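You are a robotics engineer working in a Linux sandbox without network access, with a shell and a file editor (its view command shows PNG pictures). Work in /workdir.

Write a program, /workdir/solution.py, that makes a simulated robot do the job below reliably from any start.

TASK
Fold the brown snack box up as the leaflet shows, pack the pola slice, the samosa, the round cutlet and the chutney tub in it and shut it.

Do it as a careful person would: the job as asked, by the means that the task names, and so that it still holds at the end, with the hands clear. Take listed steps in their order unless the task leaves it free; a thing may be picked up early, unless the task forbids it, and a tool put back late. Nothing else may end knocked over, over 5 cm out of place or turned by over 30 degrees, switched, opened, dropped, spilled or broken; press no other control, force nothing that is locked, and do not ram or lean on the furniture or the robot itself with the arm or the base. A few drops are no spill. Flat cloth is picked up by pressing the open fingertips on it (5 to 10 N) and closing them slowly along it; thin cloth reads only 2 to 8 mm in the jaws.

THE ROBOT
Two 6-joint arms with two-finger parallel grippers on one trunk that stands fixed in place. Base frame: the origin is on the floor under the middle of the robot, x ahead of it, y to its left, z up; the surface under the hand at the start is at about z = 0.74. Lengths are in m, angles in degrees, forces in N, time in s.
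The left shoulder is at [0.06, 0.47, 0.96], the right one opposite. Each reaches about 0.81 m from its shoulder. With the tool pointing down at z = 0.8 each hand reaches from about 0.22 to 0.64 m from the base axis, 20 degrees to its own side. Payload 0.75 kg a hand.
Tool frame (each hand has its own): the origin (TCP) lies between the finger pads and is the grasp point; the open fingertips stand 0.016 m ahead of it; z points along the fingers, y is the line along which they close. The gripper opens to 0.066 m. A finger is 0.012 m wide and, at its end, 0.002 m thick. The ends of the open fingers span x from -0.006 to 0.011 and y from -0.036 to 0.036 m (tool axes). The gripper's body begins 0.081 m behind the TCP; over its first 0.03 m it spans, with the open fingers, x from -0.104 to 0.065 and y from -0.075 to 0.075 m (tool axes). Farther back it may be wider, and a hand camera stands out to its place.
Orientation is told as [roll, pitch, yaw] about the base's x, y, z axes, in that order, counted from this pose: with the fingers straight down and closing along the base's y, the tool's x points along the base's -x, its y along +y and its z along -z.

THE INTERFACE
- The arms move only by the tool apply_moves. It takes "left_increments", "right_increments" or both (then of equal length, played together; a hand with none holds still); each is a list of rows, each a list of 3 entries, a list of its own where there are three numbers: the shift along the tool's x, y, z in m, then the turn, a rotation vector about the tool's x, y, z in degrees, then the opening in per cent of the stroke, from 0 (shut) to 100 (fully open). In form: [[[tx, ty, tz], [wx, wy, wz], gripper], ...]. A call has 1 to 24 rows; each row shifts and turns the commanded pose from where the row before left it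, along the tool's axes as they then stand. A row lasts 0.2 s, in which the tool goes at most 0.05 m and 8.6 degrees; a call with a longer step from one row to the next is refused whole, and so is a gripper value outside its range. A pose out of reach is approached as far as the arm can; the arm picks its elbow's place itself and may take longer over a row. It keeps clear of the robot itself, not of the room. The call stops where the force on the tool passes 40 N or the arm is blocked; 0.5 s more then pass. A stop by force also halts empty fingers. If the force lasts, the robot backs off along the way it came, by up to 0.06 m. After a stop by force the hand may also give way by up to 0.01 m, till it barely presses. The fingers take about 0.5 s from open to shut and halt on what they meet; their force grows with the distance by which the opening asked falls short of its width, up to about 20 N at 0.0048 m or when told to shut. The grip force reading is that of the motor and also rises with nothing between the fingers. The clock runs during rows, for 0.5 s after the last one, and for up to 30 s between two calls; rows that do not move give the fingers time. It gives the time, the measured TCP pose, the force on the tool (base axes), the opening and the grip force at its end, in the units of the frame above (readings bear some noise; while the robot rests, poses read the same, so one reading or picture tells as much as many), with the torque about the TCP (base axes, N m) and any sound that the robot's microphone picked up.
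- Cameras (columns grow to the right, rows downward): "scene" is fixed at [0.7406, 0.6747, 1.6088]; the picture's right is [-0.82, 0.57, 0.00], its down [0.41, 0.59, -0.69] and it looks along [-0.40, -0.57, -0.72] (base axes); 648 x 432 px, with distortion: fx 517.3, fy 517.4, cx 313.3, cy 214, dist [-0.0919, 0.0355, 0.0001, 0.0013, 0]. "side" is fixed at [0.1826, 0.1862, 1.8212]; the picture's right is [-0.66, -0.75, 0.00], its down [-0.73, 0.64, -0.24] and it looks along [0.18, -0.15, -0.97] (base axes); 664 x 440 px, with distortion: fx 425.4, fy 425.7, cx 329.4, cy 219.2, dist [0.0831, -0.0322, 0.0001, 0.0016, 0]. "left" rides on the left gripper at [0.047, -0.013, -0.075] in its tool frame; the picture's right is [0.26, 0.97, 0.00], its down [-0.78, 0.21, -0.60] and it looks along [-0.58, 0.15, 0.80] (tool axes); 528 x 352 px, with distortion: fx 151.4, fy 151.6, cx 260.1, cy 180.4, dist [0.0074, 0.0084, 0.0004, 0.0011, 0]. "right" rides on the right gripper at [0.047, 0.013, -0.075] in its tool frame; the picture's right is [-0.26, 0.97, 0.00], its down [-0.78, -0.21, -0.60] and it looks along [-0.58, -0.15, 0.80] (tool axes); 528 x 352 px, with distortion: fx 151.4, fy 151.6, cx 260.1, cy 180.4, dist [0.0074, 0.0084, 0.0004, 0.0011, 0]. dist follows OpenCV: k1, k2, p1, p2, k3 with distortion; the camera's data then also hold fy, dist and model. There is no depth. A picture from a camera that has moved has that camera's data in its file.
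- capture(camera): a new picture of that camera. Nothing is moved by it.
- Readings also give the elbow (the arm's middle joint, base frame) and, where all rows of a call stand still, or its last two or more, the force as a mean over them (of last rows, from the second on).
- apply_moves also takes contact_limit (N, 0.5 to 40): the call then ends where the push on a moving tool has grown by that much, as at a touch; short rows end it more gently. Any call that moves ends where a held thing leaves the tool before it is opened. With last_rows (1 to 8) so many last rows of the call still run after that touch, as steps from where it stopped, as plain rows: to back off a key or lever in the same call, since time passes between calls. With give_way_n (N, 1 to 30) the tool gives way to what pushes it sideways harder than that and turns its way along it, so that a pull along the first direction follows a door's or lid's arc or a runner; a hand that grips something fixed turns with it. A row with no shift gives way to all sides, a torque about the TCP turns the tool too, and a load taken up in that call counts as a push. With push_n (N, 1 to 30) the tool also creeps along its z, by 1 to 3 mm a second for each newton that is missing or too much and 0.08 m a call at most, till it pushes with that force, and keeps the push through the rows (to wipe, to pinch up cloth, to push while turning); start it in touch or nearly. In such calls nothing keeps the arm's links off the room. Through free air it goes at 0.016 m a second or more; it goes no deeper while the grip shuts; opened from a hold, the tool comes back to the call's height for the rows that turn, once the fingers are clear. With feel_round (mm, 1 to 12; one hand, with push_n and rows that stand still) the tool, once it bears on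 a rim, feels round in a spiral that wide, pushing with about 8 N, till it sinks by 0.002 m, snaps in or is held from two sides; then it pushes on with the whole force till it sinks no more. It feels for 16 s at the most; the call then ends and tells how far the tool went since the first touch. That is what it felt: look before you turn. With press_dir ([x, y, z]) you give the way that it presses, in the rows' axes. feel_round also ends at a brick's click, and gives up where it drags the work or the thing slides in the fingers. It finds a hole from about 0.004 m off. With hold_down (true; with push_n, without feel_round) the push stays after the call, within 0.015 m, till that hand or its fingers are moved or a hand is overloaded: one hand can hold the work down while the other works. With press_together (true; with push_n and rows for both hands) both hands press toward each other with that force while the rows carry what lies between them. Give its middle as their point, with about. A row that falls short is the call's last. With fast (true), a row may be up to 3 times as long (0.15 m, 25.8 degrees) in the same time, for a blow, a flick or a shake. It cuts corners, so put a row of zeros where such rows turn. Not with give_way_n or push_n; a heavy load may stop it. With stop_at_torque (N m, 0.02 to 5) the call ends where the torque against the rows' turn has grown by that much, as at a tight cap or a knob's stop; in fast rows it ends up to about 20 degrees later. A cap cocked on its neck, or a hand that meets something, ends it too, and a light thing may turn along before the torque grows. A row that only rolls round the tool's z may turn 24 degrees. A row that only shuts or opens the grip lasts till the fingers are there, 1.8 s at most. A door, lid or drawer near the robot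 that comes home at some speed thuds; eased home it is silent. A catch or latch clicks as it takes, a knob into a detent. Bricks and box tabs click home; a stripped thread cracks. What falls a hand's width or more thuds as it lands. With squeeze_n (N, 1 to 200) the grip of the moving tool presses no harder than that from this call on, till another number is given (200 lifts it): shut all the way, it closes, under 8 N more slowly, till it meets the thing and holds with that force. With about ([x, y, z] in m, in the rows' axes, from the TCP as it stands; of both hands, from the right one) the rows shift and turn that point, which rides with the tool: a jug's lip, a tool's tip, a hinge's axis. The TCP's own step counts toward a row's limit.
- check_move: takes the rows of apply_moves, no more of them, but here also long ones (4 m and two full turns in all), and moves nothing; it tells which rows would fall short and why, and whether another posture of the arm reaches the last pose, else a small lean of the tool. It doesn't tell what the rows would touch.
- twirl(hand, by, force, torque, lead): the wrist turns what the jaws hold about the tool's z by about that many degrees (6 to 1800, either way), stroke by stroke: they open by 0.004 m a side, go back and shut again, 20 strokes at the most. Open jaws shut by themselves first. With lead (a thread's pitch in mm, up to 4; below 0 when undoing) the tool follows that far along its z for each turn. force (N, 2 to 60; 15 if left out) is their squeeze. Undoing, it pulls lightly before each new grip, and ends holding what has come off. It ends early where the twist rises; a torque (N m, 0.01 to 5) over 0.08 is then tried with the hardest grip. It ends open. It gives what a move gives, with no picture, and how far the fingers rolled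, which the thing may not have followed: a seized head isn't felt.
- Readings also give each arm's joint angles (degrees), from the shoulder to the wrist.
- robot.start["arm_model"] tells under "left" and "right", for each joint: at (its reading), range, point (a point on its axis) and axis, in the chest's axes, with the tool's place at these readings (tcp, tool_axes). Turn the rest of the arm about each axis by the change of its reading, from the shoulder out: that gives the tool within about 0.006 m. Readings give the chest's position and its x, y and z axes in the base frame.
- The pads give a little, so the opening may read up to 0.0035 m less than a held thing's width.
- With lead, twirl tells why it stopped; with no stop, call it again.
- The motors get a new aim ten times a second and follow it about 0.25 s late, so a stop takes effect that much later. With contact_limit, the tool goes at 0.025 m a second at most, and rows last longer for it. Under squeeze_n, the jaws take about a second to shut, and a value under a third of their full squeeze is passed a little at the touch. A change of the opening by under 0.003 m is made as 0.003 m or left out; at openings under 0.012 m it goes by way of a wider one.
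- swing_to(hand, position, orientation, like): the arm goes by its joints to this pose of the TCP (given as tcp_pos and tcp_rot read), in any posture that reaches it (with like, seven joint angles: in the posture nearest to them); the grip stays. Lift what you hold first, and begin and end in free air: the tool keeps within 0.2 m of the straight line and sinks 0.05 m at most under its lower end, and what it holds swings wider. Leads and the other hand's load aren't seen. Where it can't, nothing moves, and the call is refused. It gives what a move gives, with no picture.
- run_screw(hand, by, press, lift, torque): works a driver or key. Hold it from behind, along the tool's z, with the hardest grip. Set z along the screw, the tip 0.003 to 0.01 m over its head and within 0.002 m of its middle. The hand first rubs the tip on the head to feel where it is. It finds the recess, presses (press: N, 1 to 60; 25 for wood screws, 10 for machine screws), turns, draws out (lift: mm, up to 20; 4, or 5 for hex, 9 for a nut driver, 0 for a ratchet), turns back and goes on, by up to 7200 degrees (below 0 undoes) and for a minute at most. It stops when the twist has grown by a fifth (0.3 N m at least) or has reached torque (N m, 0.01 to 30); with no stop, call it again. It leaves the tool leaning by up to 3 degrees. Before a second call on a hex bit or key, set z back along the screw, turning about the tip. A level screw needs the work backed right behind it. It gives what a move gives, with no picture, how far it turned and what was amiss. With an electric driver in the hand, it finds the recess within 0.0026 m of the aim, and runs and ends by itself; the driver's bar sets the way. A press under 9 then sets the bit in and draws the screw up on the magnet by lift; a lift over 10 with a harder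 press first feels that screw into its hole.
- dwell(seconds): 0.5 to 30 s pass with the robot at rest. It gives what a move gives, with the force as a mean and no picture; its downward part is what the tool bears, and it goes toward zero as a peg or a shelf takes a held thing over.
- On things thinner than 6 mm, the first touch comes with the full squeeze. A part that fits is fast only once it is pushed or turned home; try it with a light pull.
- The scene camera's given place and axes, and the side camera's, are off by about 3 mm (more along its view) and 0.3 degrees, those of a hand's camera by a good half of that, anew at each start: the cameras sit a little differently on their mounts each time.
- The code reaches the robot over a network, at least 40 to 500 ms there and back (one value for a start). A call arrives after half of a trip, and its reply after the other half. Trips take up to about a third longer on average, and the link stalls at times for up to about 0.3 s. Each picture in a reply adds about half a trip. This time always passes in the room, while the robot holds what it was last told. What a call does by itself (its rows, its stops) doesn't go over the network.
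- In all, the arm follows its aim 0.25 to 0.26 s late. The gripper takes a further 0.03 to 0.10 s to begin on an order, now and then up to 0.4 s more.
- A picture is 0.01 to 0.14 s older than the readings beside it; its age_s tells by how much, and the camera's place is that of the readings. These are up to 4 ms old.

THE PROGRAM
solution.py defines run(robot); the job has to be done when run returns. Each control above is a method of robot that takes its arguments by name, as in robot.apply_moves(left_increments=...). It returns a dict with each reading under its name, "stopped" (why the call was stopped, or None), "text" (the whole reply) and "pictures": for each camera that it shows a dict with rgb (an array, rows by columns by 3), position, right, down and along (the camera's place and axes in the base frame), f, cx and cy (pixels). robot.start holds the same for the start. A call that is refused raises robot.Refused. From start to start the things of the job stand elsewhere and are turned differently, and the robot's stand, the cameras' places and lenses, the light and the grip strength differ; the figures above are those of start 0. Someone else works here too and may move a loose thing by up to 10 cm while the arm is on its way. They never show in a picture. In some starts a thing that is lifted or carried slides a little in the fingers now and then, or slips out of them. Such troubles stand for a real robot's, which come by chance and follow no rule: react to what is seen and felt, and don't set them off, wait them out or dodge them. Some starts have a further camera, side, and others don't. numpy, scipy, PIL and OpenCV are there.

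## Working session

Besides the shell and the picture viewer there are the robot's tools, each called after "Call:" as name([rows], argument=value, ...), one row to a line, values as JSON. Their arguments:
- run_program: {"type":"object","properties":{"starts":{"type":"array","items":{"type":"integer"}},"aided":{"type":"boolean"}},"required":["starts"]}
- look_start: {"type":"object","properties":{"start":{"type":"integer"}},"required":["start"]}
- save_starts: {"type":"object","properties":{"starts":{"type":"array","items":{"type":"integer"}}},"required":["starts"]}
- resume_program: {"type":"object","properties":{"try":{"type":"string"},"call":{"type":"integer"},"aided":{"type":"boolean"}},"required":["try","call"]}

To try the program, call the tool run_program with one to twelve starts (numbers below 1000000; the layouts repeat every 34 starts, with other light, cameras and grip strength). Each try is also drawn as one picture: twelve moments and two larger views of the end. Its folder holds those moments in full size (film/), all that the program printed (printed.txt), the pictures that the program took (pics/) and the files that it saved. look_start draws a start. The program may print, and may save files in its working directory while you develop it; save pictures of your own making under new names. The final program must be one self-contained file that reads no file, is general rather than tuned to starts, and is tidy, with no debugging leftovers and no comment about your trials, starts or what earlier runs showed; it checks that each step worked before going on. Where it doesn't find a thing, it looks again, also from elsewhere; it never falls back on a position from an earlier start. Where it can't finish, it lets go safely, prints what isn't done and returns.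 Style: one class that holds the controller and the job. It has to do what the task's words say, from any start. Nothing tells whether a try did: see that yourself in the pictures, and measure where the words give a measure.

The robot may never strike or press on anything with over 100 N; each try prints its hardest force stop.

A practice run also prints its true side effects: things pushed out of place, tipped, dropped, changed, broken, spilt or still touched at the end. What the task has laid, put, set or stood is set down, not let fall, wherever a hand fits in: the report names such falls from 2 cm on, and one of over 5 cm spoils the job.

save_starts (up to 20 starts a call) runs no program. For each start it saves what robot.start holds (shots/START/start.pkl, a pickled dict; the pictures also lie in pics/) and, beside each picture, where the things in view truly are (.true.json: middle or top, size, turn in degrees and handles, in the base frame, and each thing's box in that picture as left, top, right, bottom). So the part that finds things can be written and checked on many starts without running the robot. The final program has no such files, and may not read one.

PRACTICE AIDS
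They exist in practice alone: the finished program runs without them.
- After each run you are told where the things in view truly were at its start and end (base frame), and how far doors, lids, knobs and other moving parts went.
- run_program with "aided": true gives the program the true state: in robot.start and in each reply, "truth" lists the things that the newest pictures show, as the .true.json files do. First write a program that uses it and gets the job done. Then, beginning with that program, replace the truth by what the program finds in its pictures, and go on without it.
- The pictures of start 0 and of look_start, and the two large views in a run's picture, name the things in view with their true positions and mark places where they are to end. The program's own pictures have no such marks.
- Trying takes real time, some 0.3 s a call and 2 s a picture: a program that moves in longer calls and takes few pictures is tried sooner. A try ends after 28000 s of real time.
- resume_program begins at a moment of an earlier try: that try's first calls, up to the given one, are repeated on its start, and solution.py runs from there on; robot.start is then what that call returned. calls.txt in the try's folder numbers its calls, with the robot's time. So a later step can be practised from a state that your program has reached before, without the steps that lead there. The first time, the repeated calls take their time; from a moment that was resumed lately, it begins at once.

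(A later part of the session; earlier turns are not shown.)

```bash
        self.let_go(hand, STROKE, 0.055)
        self.trace(hand, 'off')
        self.look(hand)

    def roll_front(self):
        """Stand the front wall up with one finger, roll its flange over the ears with the other and click it home."""
        def astride(wall, height, tilt, opening, push, press, flip, lean, off=0.0):
            """The outer fingertip on the wall at this height, the inner one pressing down."""
            crease = crease_frame(self.box, 'front')
            point = in_plane(crease, height, -CARD / 2, wall) + off * crease.out
            R = jaws_across(crease, tilt, flip, lean)
            pose = tip_at(point, R, flip * opening / 2)
            load = pressing(pose, point, push * turn(crease.axis, wall) @ crease.up)['load']
            return dict(pose, load=load + pressing(pose, point - flip * opening * R[:, 1], -press * Z)['load'],
                        opening=opening, rows=3)

        def first(*style, up=0.0):
            wall = self.box['front']
            pose = astride(wall, 0.034, 0, STROKE, 0, 0, *style, 0.008 + 0.02 * np.cos(np.radians(wall)))
            return dict(pose, p=pose['p'] + up * Z)

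        hand = 'right'
        way = [(70, 0.036, 0, STROKE, 2, 0), (91, 0.036, -10, STROKE, 4, 0), (91, 0.038, -30, STROKE, 4, 0),
               (91, 0.038, -30, 0.046, 4, 0), (91, 0.036, -15, 0.042, 4, 2), (91, 0.034, 0, 0.036, 4, 3),
               (91, 0.026, 0, 0.03, 4, 3), (91, 0.018, 0, 0.026, 3, 1), (91, 0.018, 0, 0.016, 3, 2),
               (91, 0.018, 0, 0.011, 2, 3)]
        style = self.style(hand, lambda *style: [first(*style, up=0.06), first(*style)] + [astride(*stop, *style) for stop in way])
        if style is None:
            raise Failure('the front wall is out of reach')
        self.approach(hand, first(*style, up=0.06))
        self.unsure['front'] = [dict(front=wall, top=top, inner=inner) for wall in range(20, 90, 5)
                                for top, inner in ((45, 45), (55, 55), (65, 45))] + [LOCKED]
        self.follow(hand, [first(*style, up=0.045), first(*style)], speed=0.08)
        self.settle(hand)
        clicks = self.clicks
        for stop in way:
            self.follow(hand, [astride(*stop, *style)], speed=0.05)
            self.trace(hand, f'roll {stop}')
        self.follow(hand, [dict(opening=0, rows=6)], squeeze_n=14)
        self.trace(hand, 'shut')
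        for force in (12, 20, 27, 33, 39):
            if self.clicks > clicks or self.bearing(hand) > 30:
                break
            self.follow(hand, [dict(load=np.r_[-force * Z, 0, 0, 0], rows=4)])
            self.trace(hand, f'drag {force}')
        self.follow(hand, [dict(load=np.zeros(6), rows=2)])
        self.let_go(hand, 0.03, 0.075)
        self.trace(hand, 'off')
        if self.clicks > clicks:
            self.box.update(LOCKED)
        self.look(hand)

E
cat > src/f_lid.py <<'E'
    # ------------------------------------------------------------ back wall and lid

    def raise_lid(self, goal=94):
        """Take the near wing by its faces and pull the back wall and the lid up with it."""
        def grip(back, flip, lean, height=0.02, pull=0.0):
            box = dict(self.box, back=back, lid=0)
            point = in_plane(crease_frame(box, 'near wing', -0.01), 0.003, height)
            R = turn(box['R'][:, 0], 0.55 * back + lean) @ jaws_across(
                crease_frame(dict(box, back=0), 'near wing'), 0, flip, 0)
            return pressing(tip_at(point, R), point, pull * panel_frames(box)['lid'][0][:, 1])

        hand, way = 'left', np.linspace(self.box['back'], goal, 13)
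        style = self.style(hand, lambda *style: [grip(way[0], *style, 0.065)] + [grip(back, *style) for back in way[::4]],
                           (0, 8, -8))
        if style is None:
            raise Failure('the lid is out of reach')
        self.approach(hand, grip(way[0], *style, 0.065), 0.05)
        self.unsure['back'] = [dict(back=back, lid=-2) for back in np.arange(0, 60, 1.5)]
        self.follow(hand, [grip(way[0], *style, 0.05), grip(way[0], *style), dict(opening=0, rows=7)], speed=0.08, squeeze_n=7)
        self.trace(hand, f'grip {style}')
        self.follow(hand, [grip(back, *style, pull=1.0) for back in way[1:]] + [dict(rows=14)], speed=0.08)
        self.trace(hand, 'raised')
        self.follow(hand, [grip(back, *style) for back in np.linspace(goal, 42, 7)[1:]], speed=0.08)
        self.let_go(hand, 0.05, 0.055)
        self.trace(hand, 'off')
        self.lift_off('right')
        self.look(hand, 'scene')

    def stop_box(self, hand, name, look):
        """Stand the fingers on the table against the front or back wall, so that the box cannot slide."""
        def pose(flip, lean, off=0.0, up=0.0, force=0.0):
            crease = crease_frame(self.box, name)
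            R = turn(crease.axis, -28) @ jaws_across(crease_frame(self.box, 'near side'), lean, flip, 0)
            point = in_plane(crease, 0.0105 + off, up - CARD / 2)
            return pressing(tip_at(point, R), point, -force * Z)

        style = self.style(hand, lambda *style: [pose(*style, 0.015, 0.07), pose(*style)], (0,))
        if style is None:
            raise Failure(f'the {name} wall is out of reach')
        if look:
            self.approach(hand, pose(*style, 0.015, 0.07), 0.06)
        else:
            self.travel(hand, pose(*style, 0.015, 0.07)['p'], pose(*style)['R'], 0.06)
        self.follow(hand, [pose(*style, 0.012, 0.02)], speed=0.08)
        self.follow(hand, [pose(*style, 0, 0.005)], speed=0.04)
        self.settle(hand)
        self.follow(hand, [pose(*style), dict(pose(*style, force=12), rows=3)], speed=0.04)
        self.trace(hand, 'stop')

    def push_lid(self, goal=68):
        """Push the lid over from behind with the left hand, while the right one keeps the box from sliding."""
        def pose(back, lid, flip, lean, off=0.0, force=0.0):
            R, t = panel_frames(dict(self.box, back=back, lid=lid))['lid']
            tool = turn(self.box['R'][:, 0], -25) @ jaws_across(crease_frame(self.box, 'near side'), lean, flip, 0)
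            end = t + R @ [0, 0.345, -CARD / 2]
            behind = np.clip((105 - back - lid) / 40, 0, 1)
            point = ((1 - behind) * (t + R @ [0, 0.25, -CARD / 2 - 0.003])
                     + behind * (end + 0.03 * tool[:, 2] + 0.014 * np.cross(self.box['R'][:, 0], tool[:, 2])))
            point = point + off * self.box['R'][:, 1]
            return pressing(dict(p=point - tool @ [0.003, 0, 0.016], R=tool), point, force * R[:, 2])

        if self.box['lid'] < 40:
            self.stop_box('right', 'front', True)
        back, lid = self.box['back'], self.box['lid']
        rising = ([(angle, lid) for angle in np.linspace(back, 90, 7)]
                  + [(90, angle) for angle in np.linspace(lid, max(lid, 28), 5)[1:]])
        sinking = [(90, angle) for angle in np.linspace(rising[-1][1], goal, 7)[1:]]
        style = self.style('left', lambda *style: [pose(back, lid, *style, 0.025)]
                           + [pose(*fold, *style) for fold in (rising + sinking)[1::3]], (0,))
        if style is None:
            raise Failure('the lid is out of reach')
        start = pose(back, lid, *style, 0.025)
        self.travel('left', start['p'], start['R'], 0.06)
        self.unsure['back'] = LID_FOLDS
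        self.follow('left', [pose(*fold, *style, force=1) for fold in rising], speed=0.06)
        self.trace('left', 'risen')
        if self.arms['right'].load.any():
            self.lift_off('right')
            self.follow('right', [dict(p=self.aimed('right')[0] - 0.1 * self.box['R'][:, 1])])
        self.follow('left', [pose(*fold, *style, force=1) for fold in sinking], speed=0.06)
        self.trace('left', 'pushed')
        self.box.update(back=90, lid=goal - 4)

    def tuck_in(self):
        """Take the lid over from the left hand, curl its tuck in behind the front wall and press it shut."""
        def astride(total, tuck, flip, lean, off=0.0, push=0.0):
            """One fingertip on the lid near its end and the other on the tuck's outer face."""
            frames = panel_frames(dict(self.box, back=85.5, lid=total - 85.5, tuck=tuck))
            (R, t), (R_tuck, t_tuck), crease = frames['lid'], frames['tuck'], crease_frame(self.box, 'front')
            inner = t + R @ [0, 0.316, -CARD / 2 - off]
            outer = t_tuck + R_tuck @ [0, np.interp(total, [163, 170], [0.368, 0.362]), -CARD / 2 - off]
            span = outer - inner
            tool = jaws_across(crease, np.degrees(np.arctan2(span[2], span @ crease.out)), flip, lean)
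            return dict(pressing(tip_at((inner + outer) / 2, tool), outer, 0.7 * (off == 0) * R[:, 2] - push * R[:, 1]),
                        opening=np.linalg.norm(span))

        def press(total, tilt, force, flip, lean):
            R, t = panel_frames(dict(self.box, back=86.5, lid=total - 86.5))['lid']
            point, tool = t + R @ [0, 0.316, -CARD / 2], jaws_across(crease_frame(self.box, 'front'), tilt, flip, lean)
            return dict(pressing(tip_at(point, tool, -flip * 0.027), point, -force * Z), opening=0.054, rows=3)

        hand, total, tuck = 'right', self.box['back'] + self.box['lid'], self.box['tuck']
        style = self.style(hand, lambda *style: [astride(total, tuck, *style, 0.02), astride(161, 103, *style),
                                                 astride(171, 100, *style), press(180, 0, 0, *style)])
        if style is None:
            raise Failure('the tuck is out of reach')
        over = astride(total, tuck, *style, 0.03)
        self.unsure = {}
        self.may_be('lid', 50, 77, 1.5)
        self.approach(hand, dict(over, p=over['p'] + 0.03 * crease_frame(self.box, 'front').out))
        total, tuck = self.box['back'] + self.box['lid'], self.box['tuck']
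        self.unsure['back'] = LID_FOLDS
        self.follow(hand, [astride(total, tuck, *style, 0.012)], speed=0.06)
        self.settle(hand)
        self.follow(hand, [astride(angle, tuck, *style) for angle in np.linspace(total, 158, 4)], speed=0.04)
        self.trace(hand, 'astride')
        p, R = self.aimed('left')
        self.follow('left', [dict(p=p - 0.03 * R[:, 2], load=np.zeros(6)),
                             dict(p=p - 0.03 * R[:, 2] + 0.1 * self.box['R'][:, 1])])
        self.stop_box('left', 'back', False)
        self.follow(hand, [astride(158 + 3 * t, tuck + t * (104 - tuck), *style, push=3 * t)
                           for t in np.linspace(0, 1, 7)[1:]] + [dict(rows=2)], speed=0.03, rate=20)
        self.trace(hand, 'tuck')
        for total in (165, 168, 171):
            self.follow(hand, [astride(total, 104 - 0.5 * (total - 161), *style, push=3)], speed=0.03)
            self.trace(hand, f'down {total}')
        for stop in ((172, -25, 1), (174, -10, 2), (178, 0, 3), (181, 0, 4)):
            self.follow(hand, [press(*stop, *style)], speed=0.03)
            self.trace(hand, f'press {stop}')
        self.follow(hand, [dict(rows=10)])
        self.lift_off('left')
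        self.lift_off(hand)
        self.box.update(back=87, lid=93, tuck=87)

E
cat > src/g_pack.py <<'E'
    # ------------------------------------------------------------ packing

    def spot_food(self, name, views, low, high, step=0.002):
        """The clearest sight of a food between two corners, on whatever it lies, or None."""
        view, seen = max(((view, match_food(view, name, low, high, BOARD, step)) for view in views),
                         key=lambda pair: pair[1].score)
        if seen.score < 0.55:
            return None
        around = np.c_[seen.p[:2] + _ring(0.04), np.full(24, BOARD)]
        pixels = project(view, around)[0][None]
        white = (sample(view['warm'], pixels, 1.0) < 0.3) & (sample(view['light'], pixels) > 4.4)
        inside = abs((seen.p - self.box['p']) @ self.box['R'])[:2].max() < 0.095
        if inside or white.mean() < 0.15:
            seen = match_food(view, name, seen.p - 0.015, seen.p + 0.015, TABLE + CARD * inside, step)
        seen.inside = inside
        return seen

    def find_food(self, name, hint=None):
        """Find a food with the fixed cameras or by looking over the table, and then from close by."""
        hand, low, high = 'right', (0.2, -0.55), (0.78, 0.3)
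        for point in (hint, None, (0.35, -0.2), (0.55, -0.2), self.box['p'], (0.4, -0.4), (0.6, -0.35), (0.3, -0.05)):
            if point is not None:
                self.view_from(hand, np.r_[point[:2], TABLE], 0.1 if point is hint else 0.17)
            if point is hint:
                seen = hint is not None and self.spot_food(name, [self.view(hand)], hint - 0.05, hint + 0.05)
            else:
                views = [self.view(camera) for camera in (hand, *self.fixed)[point is None:]]
                seen = self.spot_food(name, views, low, high)
                if seen:
                    self.view_from(hand, seen.p, 0.1)
                    seen = self.spot_food(name, [self.view(hand)], seen.p - 0.05, seen.p + 0.05)
            if seen:
                return seen
        raise Failure(f'the {name} is not to be seen')

    def in_box(self, points):
        """Points of the table's plane in the box's frame."""
        return (points - self.box['p'][:2]) @ self.box['R'][:2, :2]

    def plan_carry(self, name, seen):
        """The easiest grip on a food with which it can also be set down in a free part of the box."""
        arm, food = self.arms['right'], FOODS[name]
        card = card_points(self.box)
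        card = card[card[:, 2] > TABLE + 0.012]
        packed = [self.box['p'][:2] + outline @ self.box['R'][:2, :2].T for outline in self.packed.values()]
        around = np.concatenate([card] + [np.c_[outline, np.full(len(outline), TABLE + z)]
                                          for outline in packed for z in (0.01, 0.025)])
        spots = [spot for spot in (self.at(x, y, CARD) for x, y in SPOTS)
                 if all(gap(outline, [spot]) > 0.025 for outline in packed)]
        options = sorted(((lean, tilt) for lean in (0, 12, -12, 22, -22, 30, -30, 37, -37, 43, -43)
                          for tilt in (0, 8, -8, 15, -15, 22, -22)), key=lambda way: abs(way[0]) + 4 * abs(way[1]))

        def grip(p, yaw, way, middle, lean, tilt):
            R = turn(Z, yaw + way - 90) @ turn(X, tilt) @ turn(Y, lean) @ DOWN
            point = p + turn(Z, yaw) @ middle + (0.011 + 0.012 * np.sin(np.radians(abs(tilt)))) * Z
            return dict(p=point - R @ [0.003, 0, 0.009], R=R)

        def effort(pose, opening, rise):
            """How awkward it is to go down to a pose, or None where that is out of reach or touches something."""
            if np.linalg.norm(pose['p'] - 0.19 * pose['R'][:, 2] - arm.points[1]) > 0.68:
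                return None
            if any(hand_gap(pose, opening, around - up * Z) < 0.005 for up in (0, 0.015, 0.03)):
                return None
            joints = track(arm, [pose, dict(pose, p=pose['p'] + rise * Z)], 14)
            return None if joints is None else abs(np.degrees(joints[0, 5])) / 6 - min(np.degrees(joints[0, 2]), 60)

        @functools.cache
        def picks(lean, tilt):
            found = [(cost, way + flip, middle, width) for way, middle, width in food.grips for flip in (0, 180)
                     if (cost := effort(grip(seen.p, seen.yaw, way + flip, middle, lean, tilt), width + 0.014, 0.04)) is not None]
            return sorted(found, key=lambda pick: pick[0])[:2]

        for spot in spots:
            for lean, tilt in options:
                for _, way, middle, width in picks(lean, tilt):
                    places = []
                    for yaw in range(0, 360, 15):
                        local = food_outline(name, np.zeros(3), yaw - yaw_of(self.box['R']))
                        p = spot - self.box['R'] @ np.r_[(local.max(0) + local.min(0)) / 2, 0]
                        outline, pose = food_outline(name, p, yaw), grip(p, yaw, way, middle, lean, tilt / 2)
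                        if (abs(self.in_box(outline)).max() < 0.083 and all(gap(other, outline) > 0.005 for other in packed)
                                and (cost := effort(pose, width + 0.012, 0.06)) is not None):
                            places.append((cost, yaw, pose))
                    if places:
                        return (grip(seen.p, seen.yaw, way, middle, lean, tilt),
                                min(places, key=lambda place: place[:2])[2], width)
        raise Failure(f'the {name} cannot be reached')

    def set_down(self, pose):
        """Lower a held food until it rests, let it go and draw the fingers out."""
        hand = 'right'
        self.follow(hand, [dict(pose, p=pose['p'] + 0.05 * Z)], speed=0.08)
        self.settle(hand)
        self.follow(hand, [dict(p=pose['p'] + 0.015 * Z)], speed=0.08)
        self.follow(hand, [dict(p=pose['p'] - 0.0015 * Z), dict(rows=2)], speed=0.03)
        self.trace(hand, 'set')
        self.follow(hand, [dict(opening=max(self.reading[hand + '_opening'], 0.03) + 0.011, rows=5)], squeeze_n=200)
        self.arms[hand].laden = False
        p, R = self.aimed(hand)
        self.follow(hand, [dict(p=p - 0.03 * R[:, 2]), dict(p=p - 0.03 * R[:, 2] + 0.045 * Z)], speed=0.07)

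    def carry(self, name, seen):
        """Take a food gently to its place in the box and set it down; returns that place."""
        hand, period = 'right', FOODS[name].period
        pick, place, width = self.plan_carry(name, seen)
        self.travel(hand, pick['p'] + 0.04 * Z, pick['R'], STROKE)
        self.settle(hand)
        again = self.spot_food(name, [self.view(hand)], seen.p - 0.012, seen.p + 0.012, 0.001)
        self.trace(hand, f'again {again and (again.p - seen.p, again.yaw - seen.yaw, again.score)}')
        if not again or abs((again.yaw - seen.yaw + period / 2) % period - period / 2) > 15:
            raise Failure(f'the {name} has moved')
        pick['p'] = pick['p'] + again.p - seen.p
        self.follow(hand, [dict(p=pick['p'] + 0.026 * Z, opening=min(STROKE, width + (0.014 if seen.inside else 0.024)))],
                    speed=0.06)
        self.settle(hand)
        self.follow(hand, [pick], speed=0.05)
        self.follow(hand, [dict(opening=0, rows=9)], squeeze_n=4)
        self.trace(hand, 'grip')

        def check_grip():
            if self.reading[hand + '_opening'] < 0.55 * width:
                raise Failure(f'the {name} is not in the fingers')

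        check_grip()
        self.arms[hand].laden, planned = True, self.box
        try:
            self.follow(hand, [dict(p=pick['p'] + 0.012 * Z), dict(rows=3)], speed=0.04)
            check_grip()
            self.travel(hand, place['p'] + 0.06 * Z, place['R'], None, place['p'][2] + 0.06 - TABLE, True)
            check_grip()
            self.look(hand)
            swivel = self.box['R'] @ planned['R'].T
            place = dict(p=self.box['p'] + swivel @ (place['p'] - planned['p']), R=swivel @ place['R'])
            if track(self.arms[hand], [dict(place, p=place['p'] + 0.05 * Z), place], 10) is None:
                raise Failure('the box has moved')
        except Failure:
            self.follow(hand, [dict(opening=0, rows=3)], squeeze_n=4)
            if self.reading[hand + '_opening'] > 0.55 * width:
                self.travel(hand, pick['p'] + 0.05 * Z, pick['R'], None, 0.085, True)
                self.set_down(pick)
            raise
        self.set_down(place)
        return place['p']

    def pack(self, name):
        """Bring a food into the box, and see that it lies there."""
        self.place_box('packing')
        seen = self.find_food(name)
        self.trace('right', f'seen {name} {seen}')
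        if not (seen.inside and abs(self.in_box(food_outline(name, seen.p, seen.yaw))).max() < 0.088):
            seen = self.find_food(name, self.carry(name, seen))
            self.trace('right', f'seen {name} {seen}')
        outline = self.in_box(food_outline(name, seen.p, seen.yaw))
        if abs(outline).max() > 0.094:
            raise Failure(f'the {name} is not in the box')
        self.packed[name] = outline

E
cat > src/h_job.py <<'E'
    # ------------------------------------------------------------ the steps

    def raise_sides(self):
        for _ in range(2):
            waiting = [name for name in ('near side', 'far side') if self.box[name] < 84]
            if len(waiting) < 2 and waiting:
                self.place_box('sides')
            ways = {name: way for name in waiting if (way := self.flap_way(name))}
            if waiting and not ways:
                raise Failure('the sides are out of reach')
            if waiting:
                self.fold_flap(max(ways, key=lambda name: (self.box[name] // 12, ways[name][2] - abs(ways[name][1][1]))), 89)

    def turn_ears(self):
        for name, stay in (('far front ear', 88), ('near front ear', 88), ('far back ear', 93), ('near back ear', 93)):
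            if self.box[name] < stay - 4:
                self.place_box('sides')
                self.fold_ear(name, stay)

    def crease_flange(self):
        self.place_box('sides')
        self.fold_flap('top', 96)

    def close_front(self):
        if self.box['front'] < 84:
            self.place_box('front')
            self.hold_down('left', 0.04, 25)
            if self.box['front'] < 25:
                self.lift_front()
            self.roll_front()
            self.lift_off('left')
        if self.box['front'] < 84:
            raise Failure('the front wall is not locked')

    def fold_lid_flaps(self):
        for name, stay in (('near wing', 93), ('far wing', 93), ('tuck', 54)):
            if self.box[name] < stay - 4:
                self.place_box('lid')
                self.fold_flap(name, stay)

    def raise_back(self):
        if self.box['back'] < 20:
            self.place_box('lid')
            self.hold_down('right', -0.01, 18)
            self.raise_lid()
        if self.box['back'] < 20:
            raise Failure('the back wall does not stay up')

    def shut_lid(self):
        if self.box['back'] + self.box['lid'] < 175:
            self.push_lid()
            self.tuck_in()
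            self.park('left')
            self.view_from('right', self.at(0, -0.06, 0), 0.2)
            self.look('right', *self.fixed)
        if self.box['back'] + self.box['lid'] < 175:
            raise Failure('the lid does not stay shut')

    def recover(self):
        """After a mishap, clear the hands and see how things stand."""
        self.withdraw()
        if self.room is not None:
            self.view_from('left', self.at(0, 0, 0), 0.2)
            self.look('left', *self.fixed)

    def steps(self):
        return ([('finding the blank', self.survey), ('raising the sides', self.raise_sides),
                 ('turning the ears in', self.turn_ears), ('creasing the front wall', self.crease_flange),
                 ('locking the front wall', self.close_front), ('folding the lid\'s flaps', self.fold_lid_flaps),
                 ('raising the back wall', self.raise_back)]
                + [(f'packing the {name}', functools.partial(self.pack, name)) for name in FOODS]
                + [('shutting the lid', self.shut_lid)])

    def attempt(self, step, tries=5):
        """Do a step, again after each mishap; returns the last trouble, or None once it has worked."""
        trouble = None
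        for _ in range(tries):
            try:
                if trouble:
                    self.recover()
                step()
                return None
            except (Failure, self.robot.Refused) as failure:
                trouble = failure
                self.trace('left', f'TROUBLE {failure}')
                if not isinstance(failure, Failure):
                    self.drop_commands()
        return trouble

    def work(self):
        steps = self.steps()
        while steps and (trouble := self.attempt(steps[0][1])) is None:
            steps.pop(0)
        self.withdraw()
        if steps:
            print(f'Stopped because {trouble}. Not done: {", ".join(what for what, _ in steps)}.')
        else:
            print('The box is folded, packed and shut.')


def run(robot):
    BoxPacker(robot).work()
E
python3 - <<'E'
s=open('/workdir/src/d_control.py').read()
s=s.replace('''

# For each stage''','''
SET = 0.575             # the share of a fold that a crease keeps
LOCKED = dict({name: 89.6 for name in CREASES if 'side' in name or 'front' in name}, top=78.5, inner=100.5)
LID_FOLDS = ([dict(back=back, lid=-2) for back in range(20, 50, 3)] + [dict(back=87, lid=lid) for lid in range(45, 94, 3)]
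             + [dict(back=back, lid=lid) for back in range(40, 85, 5) for lid in range(5, 65, 5)])
SPOTS = [(0.039, 0.041), (0.028, 0.03), (-0.041, 0.041), (0.041, -0.04), (-0.04, -0.04), (-0.05, 0.03), (0.03, -0.05),
         (-0.05, -0.05), (0, 0.045), (0.045, 0), (0, -0.045), (-0.045, 0), (0, 0)]

# For each stage''',1)
s=s.replace('''        self.note(robot.start)
''','''        self.clicks = 0
        self.note(robot.start)
''',1).replace('''        self.reading = reply
''','''        self.reading = reply
        self.clicks += sum(line.count('click') for line in reply['text'].splitlines() if line.startswith('heard'))
''',1)
s=s.replace("make_view(picture, arm.mount, self.reading[camera + '_opening'])","make_view(picture, arm.mount, self.reading[camera + '_opening'], arm.laden)")
s=s.replace('''                        self.park(hand)
                    break''','''                        self.arms[hand].laden = False
                        self.park(hand)
                    break''')
open('/workdir/src/d_control.py','w').write(s)
s=open('/workdir/src/c_arm.py').read()
s=s.replace("load=np.zeros(6), opening=STROKE)","load=np.zeros(6), opening=STROKE,\n        laden=False)")
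open('/workdir/src/c_arm.py','w').write(s)
s=open('/workdir/src/b_vision.py').read()
s=s.replace("def make_view(picture, mount=None, opening=0.0):","def make_view(picture, mount=None, opening=0.0, laden=False):")
s=s.replace('''        view['hidden'] = cv2.dilate(''','''        if laden:
            pixels, _ = project(view, tool[0] + np.c_[_ring(0.045), np.full(24, 0.005)] @ tool[1].T)
            cv2.fillConvexPoly(view['hidden'], cv2.convexHull(np.round(pixels).astype(np.int32)), 1)
        view['hidden'] = cv2.dilate(''')
open('/workdir/src/b_vision.py','w').write(s)
s=open('/workdir/src/a_geom.py').read()
s=s.replace("from types import","import functools\nfrom types import",1)
open('/workdir/src/a_geom.py','w').write(s)
E
cp lab.py lab_old.py
cat > lab.py <<'E'
import os,sys,pickle,glob,time,traceback
exec(compile(''.join(open(f).read() for f in sorted(glob.glob('/workdir/src/[a-y]_*.py'))),'ALL','exec'))
np.set_printoptions(precision=4,suppress=True,linewidth=220)
TN={'front':'front wall','top':'wall top','inner':'inner wall','back':'back wall','lid':'lid','tuck':'lid flap','near side':'left side','far side':'right side','near front ear':'left front ear','far front ear':'right front ear','near back ear':'left back ear','far back ear':'right back ear','near wing':'left lid wing','far wing':'right lid wing'}
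def I(v): return ','.join(str(int(round(x))) for x in v)
def short(k): return ''.join(w[0] for w in k.split()) if ' ' in k else k
def draw(view,box,scale=1):
    im=cv2.resize(view['rgb'].clip(0,255).astype('u1')[...,::-1],None,fx=scale,fy=scale,interpolation=cv2.INTER_CUBIC)
    r=visible_rims(view,panel_frames(box))
    if len(r['index']):
        off,cl=find_edges(view,r,3)
        for p,b,o,c in zip(r['pixel'],r['bare'],off,cl):
            col=((0,255,0) if b else (255,255,0)) if c>.3 and abs(o)<1.6 else (0,0,255)
            cv2.circle(im,tuple(np.round(((p+.5)*scale-.5)*16).astype(int)),int(14*scale**.5),col,-1,cv2.LINE_AA,4)
    cs,_=cv2.findContours(cv2.resize(view['hidden'],None,fx=scale,fy=scale).astype('u1'),0,2); cv2.drawContours(im,cs,-1,(255,0,255),1)
    return im
class Spy:
    def __init__(s,robot):
        s.r=robot; s.start=robot.start; s.Refused=robot.Refused; s.T={}; s.n=0; s.up(robot.start); s.pics=[]
    def up(s,r):
        for t in r.get('truth') or []: s.T[t['name'].replace('brown snack box','').strip()]=t
    def __getattr__(s,k):
        def f(**kw):
            r=getattr(s.r,k)(**kw); s.up(r); s.n+=1
            if k=='capture': s.pics.append((kw['camera'],r['pictures'][kw['camera']]))
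            if r.get('stopped') or 'out of reach' in r['text']: print('   !!',s.n,k,str(r.get('stopped'))[:90],[l[:90] for l in r['text'].split('\n') if 'reach' in l])
            snd=[l for l in r['text'].split('\n') if 'heard' in l]
            if snd: print('   ~~',s.n,snd)
            return r
        return f
class Lab(BoxPacker):
    def __init__(s,robot,run=None,n=0):
        sys.stdout=open('out.txt','w',buffering=1); s.spy=s.robot=Spy(robot); s.k=0; s.done=0; s.last={}; s.t0=time.time()
        if run: s.load(run,n)
        else: super().__init__(s.spy)
    def tbox(s,box=None):
        T=s.spy.T; b=dict(box or s.box or flat_box(0,0,0))
        if '' in T: b['p']=np.array(T['']['centre'][:2]+[.7415]); b['R']=turn(Z,T['']['yaw'])
        for k,n in TN.items():
            if n in T: b[k]=T[n]['now']
        return b
    def ang(s):
        T=s.spy.T
        if '' not in T: return ''
        b=T['']; now={short(k):T[n]['now'] for k,n in TN.items() if n in T}; now['T']=np.array(b['centre'][:2]+[b['yaw']/1e3])*1e3; now['tilt']=b['tilt']
        ch=[k for k in now if np.max(abs(now[k]-s.last.get(k,0)))>.9]; s.last.update({k:now[k] for k in ch})
        return ' '.join(f"{k}={I(np.atleast_1d(now[k]))}" for k in ch)
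    def trace(s,h,tag=''):
        if s.box is None: return print(tag)
        r=s.reading; p,R=s.pose(h); a,A=s.aimed(h); Rb=s.box['R']
        print(f"{s.spy.n:3d} {tag} {h[0]}",I(Rb.T@(p-s.at(0,0,0))*1e3),'e',I(Rb.T@(p-a)*1e3),'F',I(Rb.T@r[h+'_wrist_force']),'o',round(r[h+'_opening']*1e3,1),s.ang())
        if 'TROUBLE' in tag and 'stopped' not in tag: print('   ',' < '.join(f.name for f in traceback.extract_tb(sys.exc_info()[2])[::-1][:4]))
    show=trace
    def check(s,fit):
        if fit.share<.7: print(f'   weak {fit.found:.0f} {fit.share:.2f} views {len(fit.views)}'); [cv2.imwrite(f'weak{s.spy.n:04d}_{i}.jpg',draw(v,fit.box,1.5)) for i,v in enumerate(fit.views)]
    def accept(s,fit):
        old=s.box or fit.box; super().accept(fit); b=s.box; t=s.tbox()
        print(f"{s.spy.n:3d} FIT {fit.found:.0f} {fit.share:.2f} d",I((b['p']-t['p'])[:2]*1e3),round(yaw_of(b['R'])-yaw_of(t['R']),1),' '.join(f"{short(k)}={b[k]:.0f}/{t[k]:.0f}"+'!'*int(abs(b[k]-t[k])>5) for k in CREASES if k in s.unsure or abs(b[k]-t[k])>4 or abs(b[k]-old[k])>4))
        for i,v in enumerate(fit.views): cv2.imwrite(f'fit{s.spy.n:04d}_{i}.jpg',draw(v,b,1.5))
    def look(s,*c):
        st=s.state(); s.spy.pics=[]
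        try: return super().look(*c)
        finally: pickle.dump((st,{k:v for k,v in s.reading.items() if k!='pictures'},c,s.spy.pics,s.tbox()),open(f'look{s.spy.n:04d}.pkl','wb'))
    def state(s):
        d={k:v for k,v in s.__dict__.items() if k not in('robot','spy','reading','room','t0')}
        if s.room is not None: d['room_']=[c.cell_contents for c in s.room.__closure__]
        return pickle.dumps(dict(d,TT=s.spy.T))
    def setstate(s,b):
        s.__dict__.update(pickle.loads(b)); s.room=None
        if hasattr(s,'room_'):
            low,room,step=s.room_; s.room=lambda points: sample(room,(points[...,:2]-low)/step)
    def dump(s):
        open(f'state{s.spy.n}.pkl','wb').write(s.state()); print('dump',s.spy.n,'step',s.done,f'real {time.time()-s.t0:.0f}s')
    def load(s,run,n):
        s.setstate(open(glob.glob(f'/workdir/runs/{run}*/state{n}.pkl')[0],'rb').read()); s.spy.T=s.TT; s.spy.up(s.spy.start); c=s.clicks; s.note(s.spy.start); s.clicks=c; s.spy.n=n
    def go(s,upto=99,tries=3):
        steps=s.steps()
        while s.done<min(upto,len(steps)):
            print('==',steps[s.done][0])
            if s.attempt(steps[s.done][1],tries): print('GAVE UP'); break
            s.done+=1; s.dump()
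        if s.done==len(steps): s.withdraw(); print('DONE')
E
cat > off.py <<'E'
from lab import *
class Off(Lab):
    def __init__(s,run,n):
        s.setstate(open(glob.glob(f'/workdir/runs/{run}*/state{n}.pkl')[0],'rb').read())
E
cat > solution.py <<'E'
import sys; sys.path.insert(0,'/workdir')
from lab import *
def run(robot):
    Lab(robot).go(1)
E
python3 -c "import lab"; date
```

```text
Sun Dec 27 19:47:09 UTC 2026
```

Call:
run_program(starts=[0,21,25,17], aided=true)

```text
start 0: the program ran to its end; ended at 63 s after 25 calls; force stops 0; side effects: none; picture: runs/063_start0/film.png
truly, at the start (base frame, m): brown snack box middle [0.388, 0.13, 0.741], turned 22.0 degrees; pola slice middle [0.659, -0.175, 0.761], turned -89.0 degrees; brown snack box inside top [0.387, 0.132, 0.743], turned 22.0 degrees; samosa middle [0.577, -0.178, 0.759], turned -89.0 degrees; round cutlet middle [0.492, -0.18, 0.759], turned 91.0 degrees; chutney tub middle [0.409, -0.182, 0.761], turned -89.0 degrees; brown snack box left side middle [0.275, 0.086, 0.741], turned to 0.0 degrees (shut 90.0, open 0.0); brown snack box front wall middle [0.434, 0.013, 0.741], turned to -0.0 degrees (shut 90.0, open 0.0); brown snack box back wall middle [0.341, 0.247, 0.741], turned to -0.0 degrees (shut 90.0, open 0.0); brown snack box left front ear middle [0.322, -0.033, 0.741], turned to -0.0 degrees (shut 90.0, open 0.0); brown snack box left back ear middle [0.23, 0.202, 0.741], turned to 0.0 degrees (shut 90.0, open 0.0); brown snack box wall top middle [0.444, -0.012, 0.741], turned to -0.0 degrees (shut 90.0, open 0.0); brown snack box right side middle [0.5, 0.174, 0.741], turned to 0.0 degrees (shut 90.0, open 0.0); brown snack box inner wall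 middle [0.454, -0.037, 0.741], turned to 0.0 degrees (shut 90.0, open 0.0); brown snack box right front ear middle [0.547, 0.056, 0.741], turned to -0.0 degrees (shut 90.0, open 0.0); brown snack box right back ear middle [0.454, 0.291, 0.741], turned to 0.0 degrees (shut 90.0, open 0.0)
truly, at the end (base frame, m): brown snack box middle [0.388, 0.13, 0.741], turned 22.0 degrees; pola slice middle [0.659, -0.175, 0.761], turned -89.0 degrees; brown snack box inside top [0.387, 0.132, 0.743], turned 22.0 degrees; samosa middle [0.577, -0.178, 0.759], turned -89.0 degrees; round cutlet middle [0.492, -0.18, 0.759], turned 91.0 degrees; chutney tub middle [0.409, -0.182, 0.761], turned -89.0 degrees; brown snack box back wall middle [0.341, 0.247, 0.741], turned to -0.0 degrees (shut 90.0, open 0.0); brown snack box right side middle [0.5, 0.174, 0.741], turned to 0.0 degrees (shut 90.0, open 0.0); brown snack box left side middle [0.275, 0.086, 0.741], turned to 0.0 degrees (shut 90.0, open 0.0); brown snack box right back ear middle [0.454, 0.291, 0.741], turned to 0.0 degrees (shut 90.0, open 0.0); brown snack box front wall middle [0.434, 0.013, 0.741], turned to -0.0 degrees (shut 90.0, open 0.0); brown snack box left back ear middle [0.23, 0.202, 0.741], turned to 0.0 degrees (shut 90.0, open 0.0); brown snack box wall top middle [0.444, -0.012, 0.741], turned to -0.0 degrees (shut 90.0, open 0.0); brown snack box right front ear middle [0.547, 0.056, 0.741], turned to -0.0 degrees (shut 90.0, open 0.0); brown snack box left front ear middle [0.322, -0.033, 0.741], turned to -0.0 degrees (shut 90.0, open 0.0); brown snack box inner wall middle [0.454, -0.037, 0.741], turned to 0.0 degrees (shut 90.0, open 0.0)
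truly, parts that move: brown snack box left side turns from 90 (shut) to 0 (open) degrees: 0 at the start, 0 to 0 on the way, 0 at the end; brown snack box front wall turns from 90 (shut) to 0 (open) degrees: -0 at the start, -0 to -0 on the way, -0 at the end; brown snack box back wall turns from 90 (shut) to 0 (open) degrees: -0 at the start, -0 to -0 on the way, -0 at the end; brown snack box left front ear turns from 90 (shut) to 0 (open) degrees: -0 at the start, -0 to -0 on the way, -0 at the end; brown snack box left back ear turns from 90 (shut) to 0 (open) degrees: 0 at the start, 0 to 0 on the way, 0 at the end; brown snack box wall top turns from 90 (shut) to 0 (open) degrees: -0 at the start, -0 to -0 on the way, -0 at the end; brown snack box right side turns from 90 (shut) to 0 (open) degrees: 0 at the start, 0 to 0 on the way, 0 at the end; brown snack box inner wall turns from 90 (shut) to 0 (open) degrees: 0 at the start, 0 to 0 on the way, 0 at the end

start 21: the program ran to its end; ended at 51 s after 30 calls; force stops 0; side effects: none; picture: runs/063_start21/film.png
truly, at the start (base frame, m): brown snack box middle [0.282, 0.041, 0.741], turned -21.0 degrees; pola slice middle [0.325, -0.263, 0.761], turned 106.0 degrees; brown snack box inside top [0.282, 0.043, 0.743], turned -21.0 degrees; samosa middle [0.404, -0.24, 0.759], turned 106.0 degrees; round cutlet middle [0.485, -0.217, 0.759], turned -74.0 degrees; chutney tub middle [0.565, -0.195, 0.761], turned 106.0 degrees; small white board middle [0.445, -0.229, 0.745], turned 106.0 degrees; brown snack box right front ear middle [0.35, -0.12, 0.741], turned to -0.0 degrees (shut 90.0, open 0.0); brown snack box back wall middle [0.326, 0.159, 0.741], turned to -0.0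 degrees (shut 90.0, open 0.0); brown snack box right side middle [0.395, -0.001, 0.741], turned to 0.0 degrees (shut 90.0, open 0.0); brown snack box left side middle [0.169, 0.084, 0.741], turned to 0.0 degrees (shut 90.0, open 0.0); brown snack box front wall middle [0.238, -0.076, 0.741], turned to -0.0 degrees (shut 90.0, open 0.0); brown snack box inner wall middle [0.219, -0.127, 0.741], turned to 0.0 degrees (shut 90.0, open 0.0); brown snack box wall top middle [0.228, -0.102, 0.741], turned to 0.0 degrees (shut 90.0, open 0.0); green napkin middle [0.538, -0.464, 0.763], its own corners [[0.553, -0.467, 0.741], [0.571, -0.36, 0.741], [0.506, -0.395, 0.754], [0.521, -0.583, 0.741]], 23% lying open; brown snack box right back ear middle [0.439, 0.116, 0.741], turned to 0.0 degrees (shut 90.0, open 0.0)
truly, at the end (base frame, m): brown snack box middle [0.282, 0.041, 0.741], turned -21.0 degrees; pola slice middle [0.325, -0.263, 0.761], turned 106.0 degrees; brown snack box inside top [0.282, 0.043, 0.743], turned -21.0 degrees; samosa middle [0.404, -0.24, 0.759], turned 106.0 degrees; round cutlet middle [0.485, -0.217, 0.759], turned -74.0 degrees; chutney tub middle [0.565, -0.195, 0.761], turned 106.0 degrees; brown snack box front wall middle [0.238, -0.076, 0.741], turned to -0.0 degrees (shut 90.0, open 0.0); brown snack box wall top middle [0.228, -0.102, 0.741], turned to 0.0 degrees (shut 90.0, open 0.0); brown snack box inner wall middle [0.219, -0.127, 0.741], turned to 0.0 degrees (shut 90.0, open 0.0); brown snack box right front ear middle [0.35, -0.12, 0.741], turned to -0.0 degrees (shut 90.0, open 0.0); brown snack box right side middle [0.395, -0.001, 0.741], turned to 0.0 degrees (shut 90.0, open 0.0); brown snack box left side middle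 [0.169, 0.084, 0.741], turned to 0.0 degrees (shut 90.0, open 0.0); small white board middle [0.445, -0.229, 0.745], turned 106.0 degrees; brown snack box back wall middle [0.326, 0.159, 0.741], turned to -0.0 degrees (shut 90.0, open 0.0); brown snack box right back ear middle [0.439, 0.116, 0.741], turned to 0.0 degrees (shut 90.0, open 0.0); brown snack box left back ear middle [0.213, 0.201, 0.741], turned to 0.0 degrees (shut 90.0, open 0.0)
truly, parts that move: brown snack box right front ear turns from 90 (shut) to 0 (open) degrees: -0 at the start, -0 to -0 on the way, -0 at the end; brown snack box back wall turns from 90 (shut) to 0 (open) degrees: -0 at the start, -0 to -0 on the way, -0 at the end; brown snack box right side turns from 90 (shut) to 0 (open) degrees: 0 at the start, 0 to 0 on the way, 0 at the end; brown snack box left side turns from 90 (shut) to 0 (open) degrees: 0 at the start, 0 to 0 on the way, 0 at the end; brown snack box front wall turns from 90 (shut) to 0 (open) degrees: -0 at the start, -0 to -0 on the way, -0 at the end; brown snack box inner wall turns from 90 (shut) to 0 (open) degrees: 0 at the start, 0 to 0 on the way, 0 at the end; brown snack box wall top turns from 90 (shut) to 0 (open) degrees: 0 at the start, 0 to 0 on the way, 0 at the end; brown snack box right back ear turns from 90 (shut) to 0 (open) degrees: 0 at the start, 0 to 0 on the way, 0 at the end

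start 25: the program ran to its end; ended at 52 s after 24 calls; force stops 0; side effects: none; picture: runs/063_start25/film.png
truly, at the start (base frame, m): brown snack box middle [0.517, 0.215, 0.741], turned -20.0 degrees; pola slice middle [0.474, -0.352, 0.761], turned -174.0 degrees; brown snack box inside top [0.518, 0.217, 0.743], turned -20.0 degrees; samosa middle [0.464, -0.27, 0.759], turned -174.0 degrees; round cutlet middle [0.455, -0.186, 0.759], turned 6.0 degrees; chutney tub middle [0.446, -0.103, 0.761], turned -174.0 degrees; brown snack box left front ear middle [0.359, 0.138, 0.741], turned to -0.0 degrees (shut 90.0, open 0.0); brown snack box inner wall middle [0.454, 0.047, 0.741], turned to 0.0 degrees (shut 90.0, open 0.0); brown snack box wall top middle [0.463, 0.072, 0.741], turned to -0.0 degrees (shut 90.0, open 0.0); brown snack box front wall middle [0.473, 0.097, 0.741], turned to -0.0 degrees (shut 90.0, open 0.0); brown snack box left side middle [0.404, 0.257, 0.741], turned to 0.0 degrees (shut 90.0, open 0.0); small white board middle [0.46, -0.227, 0.745], turned -174.0 degrees; brown snack box right front ear middle [0.585, 0.054, 0.741], turned to -0.0 degrees (shut 90.0, open 0.0); brown snack box left back ear middle [0.448, 0.375, 0.741], turned to 0.0 degrees (shut 90.0, open 0.0); brown snack box right side middle [0.63, 0.173, 0.741], turned to 0.0 degrees (shut 90.0, open 0.0); brown snack box back wall middle [0.561, 0.333, 0.741], turned to -0.0 degrees (shut 90.0, open 0.0)
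truly, at the end (base frame, m): brown snack box middle [0.517, 0.215, 0.741], turned -20.0 degrees; pola slice middle [0.474, -0.352, 0.761], turned -174.0 degrees; brown snack box inside top [0.518, 0.217, 0.743], turned -20.0 degrees; samosa middle [0.464, -0.27, 0.759], turned -174.0 degrees; round cutlet middle [0.455, -0.186, 0.759], turned 6.0 degrees; chutney tub middle [0.446, -0.103, 0.761], turned -174.0 degrees; brown snack box back wall middle [0.561, 0.333, 0.741], turned to -0.0 degrees (shut 90.0, open 0.0); brown snack box left side middle [0.404, 0.257, 0.741], turned to 0.0 degrees (shut 90.0, open 0.0); brown snack box right side middle [0.63, 0.173, 0.741], turned to 0.0 degrees (shut 90.0, open 0.0); brown snack box left back ear middle [0.448, 0.375, 0.741], turned to 0.0 degrees (shut 90.0, open 0.0); brown snack box front wall middle [0.473, 0.097, 0.741], turned to -0.0 degrees (shut 90.0, open 0.0); brown snack box right back ear middle [0.674, 0.291, 0.741], turned to 0.0 degrees (shut 90.0, open 0.0); brown snack box wall top middle [0.463, 0.072, 0.741], turned to -0.0 degrees (shut 90.0, open 0.0); brown snack box left front ear middle [0.359, 0.138, 0.741], turned to -0.0 degrees (shut 90.0, open 0.0); brown snack box right front ear middle [0.585, 0.054, 0.741], turned to -0.0 degrees (shut 90.0, open 0.0); brown snack box inner wall middle [0.454, 0.047, 0.741], turned to 0.0 degrees (shut 90.0, open 0.0)
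truly, parts that move: brown snack box left front ear turns from 90 (shut) to 0 (open) degrees: -0 at the start, -0 to -0 on the way, -0 at the end; brown snack box inner wall turns from 90 (shut) to 0 (open) degrees: 0 at the start, 0 to 0 on the way, 0 at the end; brown snack box wall top turns from 90 (shut) to 0 (open) degrees: -0 at the start, -0 to -0 on the way, -0 at the end; brown snack box front wall turns from 90 (shut) to 0 (open) degrees: -0 at the start, -0 to -0 on the way, -0 at the end; brown snack box left side turns from 90 (shut) to 0 (open) degrees: 0 at the start, 0 to 0 on the way, 0 at the end; brown snack box right front ear turns from 90 (shut) to 0 (open) degrees: -0 at the start, -0 to -0 on the way, -0 at the end; brown snack box left back ear turns from 90 (shut) to 0 (open) degrees: 0 at the start, 0 to 0 on the way, 0 at the end; brown snack box right side turns from 90 (shut) to 0 (open) degrees: 0 at the start, 0 to 0 on the way, 0 at the end

start 17: the program ran to its end; ended at 55 s after 25 calls; force stops 0; side effects: none; picture: runs/063_start17/film.png
truly, at the start (base frame, m): brown snack box middle [0.393, 0.122, 0.741], turned 32.0 degrees; pola slice middle [0.539, -0.193, 0.761], turned -101.0 degrees; brown snack box inside top [0.392, 0.124, 0.743], turned 32.0 degrees; samosa middle [0.458, -0.177, 0.759], turned -101.0 degrees; round cutlet middle [0.375, -0.16, 0.759], turned 79.0 degrees; chutney tub middle [0.294, -0.144, 0.761], turned -101.0 degrees; small white board middle [0.416, -0.169, 0.745], turned -101.0 degrees; brown snack box left front ear middle [0.358, -0.05, 0.741], turned to -0.0 degrees (shut 90.0, open 0.0); brown snack box left side middle [0.291, 0.058, 0.741], turned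 to 0.0 degrees (shut 90.0, open 0.0); brown snack box back wall middle [0.327, 0.229, 0.741], turned to -0.0 degrees (shut 90.0, open 0.0); brown snack box left back ear middle [0.225, 0.165, 0.741], turned to 0.0 degrees (shut 90.0, open 0.0); brown snack box inner wall middle [0.488, -0.031, 0.741], turned to 0.0 degrees (shut 90.0, open 0.0); brown snack box wall top middle [0.474, -0.008, 0.741], turned to -0.0 degrees (shut 90.0, open 0.0); brown snack box front wall middle [0.46, 0.015, 0.741], turned to -0.0 degrees (shut 90.0, open 0.0); brown snack box right side middle [0.496, 0.186, 0.741], turned to 0.0 degrees (shut 90.0, open 0.0); brown snack box right back ear middle [0.429, 0.292, 0.741], turned to 0.0 degrees (shut 90.0, open 0.0)
truly, at the end (base frame, m): brown snack box middle [0.393, 0.122, 0.741], turned 32.0 degrees; pola slice middle [0.539, -0.193, 0.761], turned -101.0 degrees; brown snack box inside top [0.392, 0.124, 0.743], turned 32.0 degrees; samosa middle [0.458, -0.177, 0.759], turned -101.0 degrees; round cutlet middle [0.375, -0.16, 0.759], turned 79.0 degrees; chutney tub middle [0.294, -0.144, 0.761], turned -101.0 degrees; brown snack box back wall middle [0.327, 0.229, 0.741], turned to -0.0 degrees (shut 90.0, open 0.0); brown snack box right side middle [0.496, 0.186, 0.741], turned to 0.0 degrees (shut 90.0, open 0.0); brown snack box left side middle [0.291, 0.058, 0.741], turned to 0.0 degrees (shut 90.0, open 0.0); brown snack box front wall middle [0.46, 0.015, 0.741], turned to -0.0 degrees (shut 90.0, open 0.0); brown snack box right back ear middle [0.429, 0.292, 0.741], turned to 0.0 degrees (shut 90.0, open 0.0); brown snack box left back ear middle [0.225, 0.165, 0.741], turned to 0.0 degrees (shut 90.0, open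 0.0); brown snack box wall top middle [0.474, -0.008, 0.741], turned to -0.0 degrees (shut 90.0, open 0.0); brown snack box right front ear middle [0.563, 0.078, 0.741], turned to -0.0 degrees (shut 90.0, open 0.0); brown snack box left front ear middle [0.358, -0.05, 0.741], turned to -0.0 degrees (shut 90.0, open 0.0); brown snack box inner wall middle [0.488, -0.031, 0.741], turned to 0.0 degrees (shut 90.0, open 0.0)
truly, parts that move: brown snack box left front ear turns from 90 (shut) to 0 (open) degrees: -0 at the start, -0 to -0 on the way, -0 at the end; brown snack box left side turns from 90 (shut) to 0 (open) degrees: 0 at the start, 0 to 0 on the way, 0 at the end; brown snack box back wall turns from 90 (shut) to 0 (open) degrees: -0 at the start, -0 to -0 on the way, -0 at the end; brown snack box left back ear turns from 90 (shut) to 0 (open) degrees: 0 at the start, 0 to 0 on the way, 0 at the end; brown snack box inner wall turns from 90 (shut) to 0 (open) degrees: 0 at the start, 0 to 0 on the way, 0 at the end; brown snack box wall top turns from 90 (shut) to 0 (open) degrees: -0 at the start, -0 to -0 on the way, -0 at the end; brown snack box front wall turns from 90 (shut) to 0 (open) degrees: -0 at the start, -0 to -0 on the way, -0 at the end; brown snack box right side turns from 90 (shut) to 0 (open) degrees: 0 at the start, 0 to 0 on the way, 0 at the end
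```

```bash
cd /workdir; for r in $(ls -d runs/* | tail -4); do echo $r; cat $r/out.txt | cut -c1-200; done
```

```text
runs/063_start0
== finding the blank
  6 FIT 269 0.78 d -2,0 -0.6 
  8 FIT 115 0.81 d 1,-1 -0.5 
  8 FIT 117 0.82 d 1,0 -0.5 
 10 FIT 160 0.76 d 1,0 -0.5 
 10 FIT 160 0.76 d 1,0 -0.5 
 13 FIT 150 0.68 d 1,-1 -0.4 
   weak 149 0.68 views 1
 13 FIT 149 0.68 d 2,-1 -0.4 
 15 FIT 108 0.78 d 2,-1 -0.4 
 15 FIT 108 0.77 d 2,-1 -0.4 
 18 FIT 110 0.77 d 0,1 -0.4 
 18 FIT 110 0.77 d 0,1 -0.4 
 20 FIT 121 0.67 d 0,1 -0.4 
   weak 124 0.69 views 1
 20 FIT 124 0.69 d -1,2 -0.5 
 23 FIT 117 0.81 d 0,1 -0.5 
 23 FIT 119 0.81 d 0,1 -0.5 
 25 FIT 104 0.72 d 0,1 -0.5 
 25 FIT 107 0.74 d 0,1 -0.5 
dump 25 step 1 real 24s
runs/063_start17
== finding the blank
  6 FIT 256 0.79 d -1,4 -0.1 
  8 FIT 112 0.82 d -2,4 -0.1 
  8 FIT 112 0.83 d -2,4 -0.1 
 10 FIT 159 0.76 d -2,4 -0.1 
 10 FIT 159 0.76 d -2,4 -0.1 
 13 FIT 154 0.70 d -1,4 -0.1 
 13 FIT 154 0.70 d -1,4 -0.1 
 15 FIT 119 0.83 d -1,4 -0.1 
 15 FIT 120 0.83 d -1,4 -0.1 
 18 FIT 111 0.77 d -1,4 -0.1 
 18 FIT 111 0.77 d -1,3 -0.1 
 20 FIT 113 0.61 d -2,4 -0.1 
   weak 118 0.64 views 1
 20 FIT 118 0.64 d -2,4 -0.1 
 23 FIT 101 0.67 d -3,4 -0.1 
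   weak 103 0.68 views 1
 23 FIT 103 0.68 d -3,4 -0.1 
 25 FIT 105 0.70 d -3,4 -0.1 
 25 FIT 105 0.70 d -3,4 -0.1 
dump 25 step 1 real 22s
runs/063_start21
== finding the blank
  6 FIT 283 0.78 d -1,-3 0.4 
  8 FIT 112 0.73 d -1,-2 0.3 
  8 FIT 112 0.73 d -2,-1 0.3 
 10 FIT 95 0.50 d -2,0 0.3 
   weak 95 0.50 views 1
 10 TROUBLE the blank is not to be made out l -178,529,259 e 1,-2,-1 F 2,1,0 o 65.9 T=282,41,-21
    survey < attempt
 16 FIT 281 0.78 d -2,0 0.3 
 18 FIT 105 0.70 d -2,0 0.3 
   weak 106 0.70 views 1
 18 FIT 106 0.70 d -2,0 0.3 
 20 FIT 92 0.45 d -2,0 0.3 
   weak 92 0.45 views 1
 20 TROUBLE the blank is not to be made out l -178,529,259 e 0,0,0 F 0,1,0 o 65.9 
    survey < attempt
 26 FIT 279 0.77 d -2,0 0.3 
 28 FIT 105 0.69 d -2,0 0.3 
   weak 105 0.69 views 1
 28 FIT 105 0.69 d -2,0 0.3 
 30 FIT 98 0.47 d -2,0 0.3 
   weak 98 0.47 views 1
 30 TROUBLE the blank is not to be made out l -177,528,259 e 0,0,0 F 0,0,0 o 65.9 
    survey < attempt
GAVE UP
runs/063_start25
== finding the blank
  6 FIT 240 0.80 d 4,-2 -0.3 
  8 FIT 135 0.76 d 3,-2 -0.3 
  8 FIT 135 0.76 d 3,-2 -0.3 
 10 FIT 118 0.65 d 3,-2 -0.4 
   weak 119 0.66 views 1
 10 FIT 119 0.66 d 3,-2 -0.4 
 12 FIT 140 0.69 d 3,-2 -0.4 
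   weak 140 0.69 views 1
 12 FIT 140 0.69 d 3,-2 -0.4 
 14 FIT 115 0.62 d 3,-2 -0.4 
   weak 115 0.63 views 1
 14 FIT 115 0.63 d 3,-2 -0.4 
 17 FIT 101 0.85 d 0,-1 -0.4 
 17 FIT 100 0.85 d -1,-1 -0.4 
 19 FIT 137 0.84 d -1,-1 -0.4 
 19 FIT 136 0.84 d -1,-1 -0.4 
 22 FIT 150 0.71 d -1,-1 -0.4 
 22 FIT 149 0.71 d -1,-1 -0.4 
 24 FIT 115 0.66 d -1,-1 -0.4 
   weak 115 0.66 views 1
 24 FIT 115 0.66 d 0,-1 -0.4 
dump 24 step 1 real 21s
```

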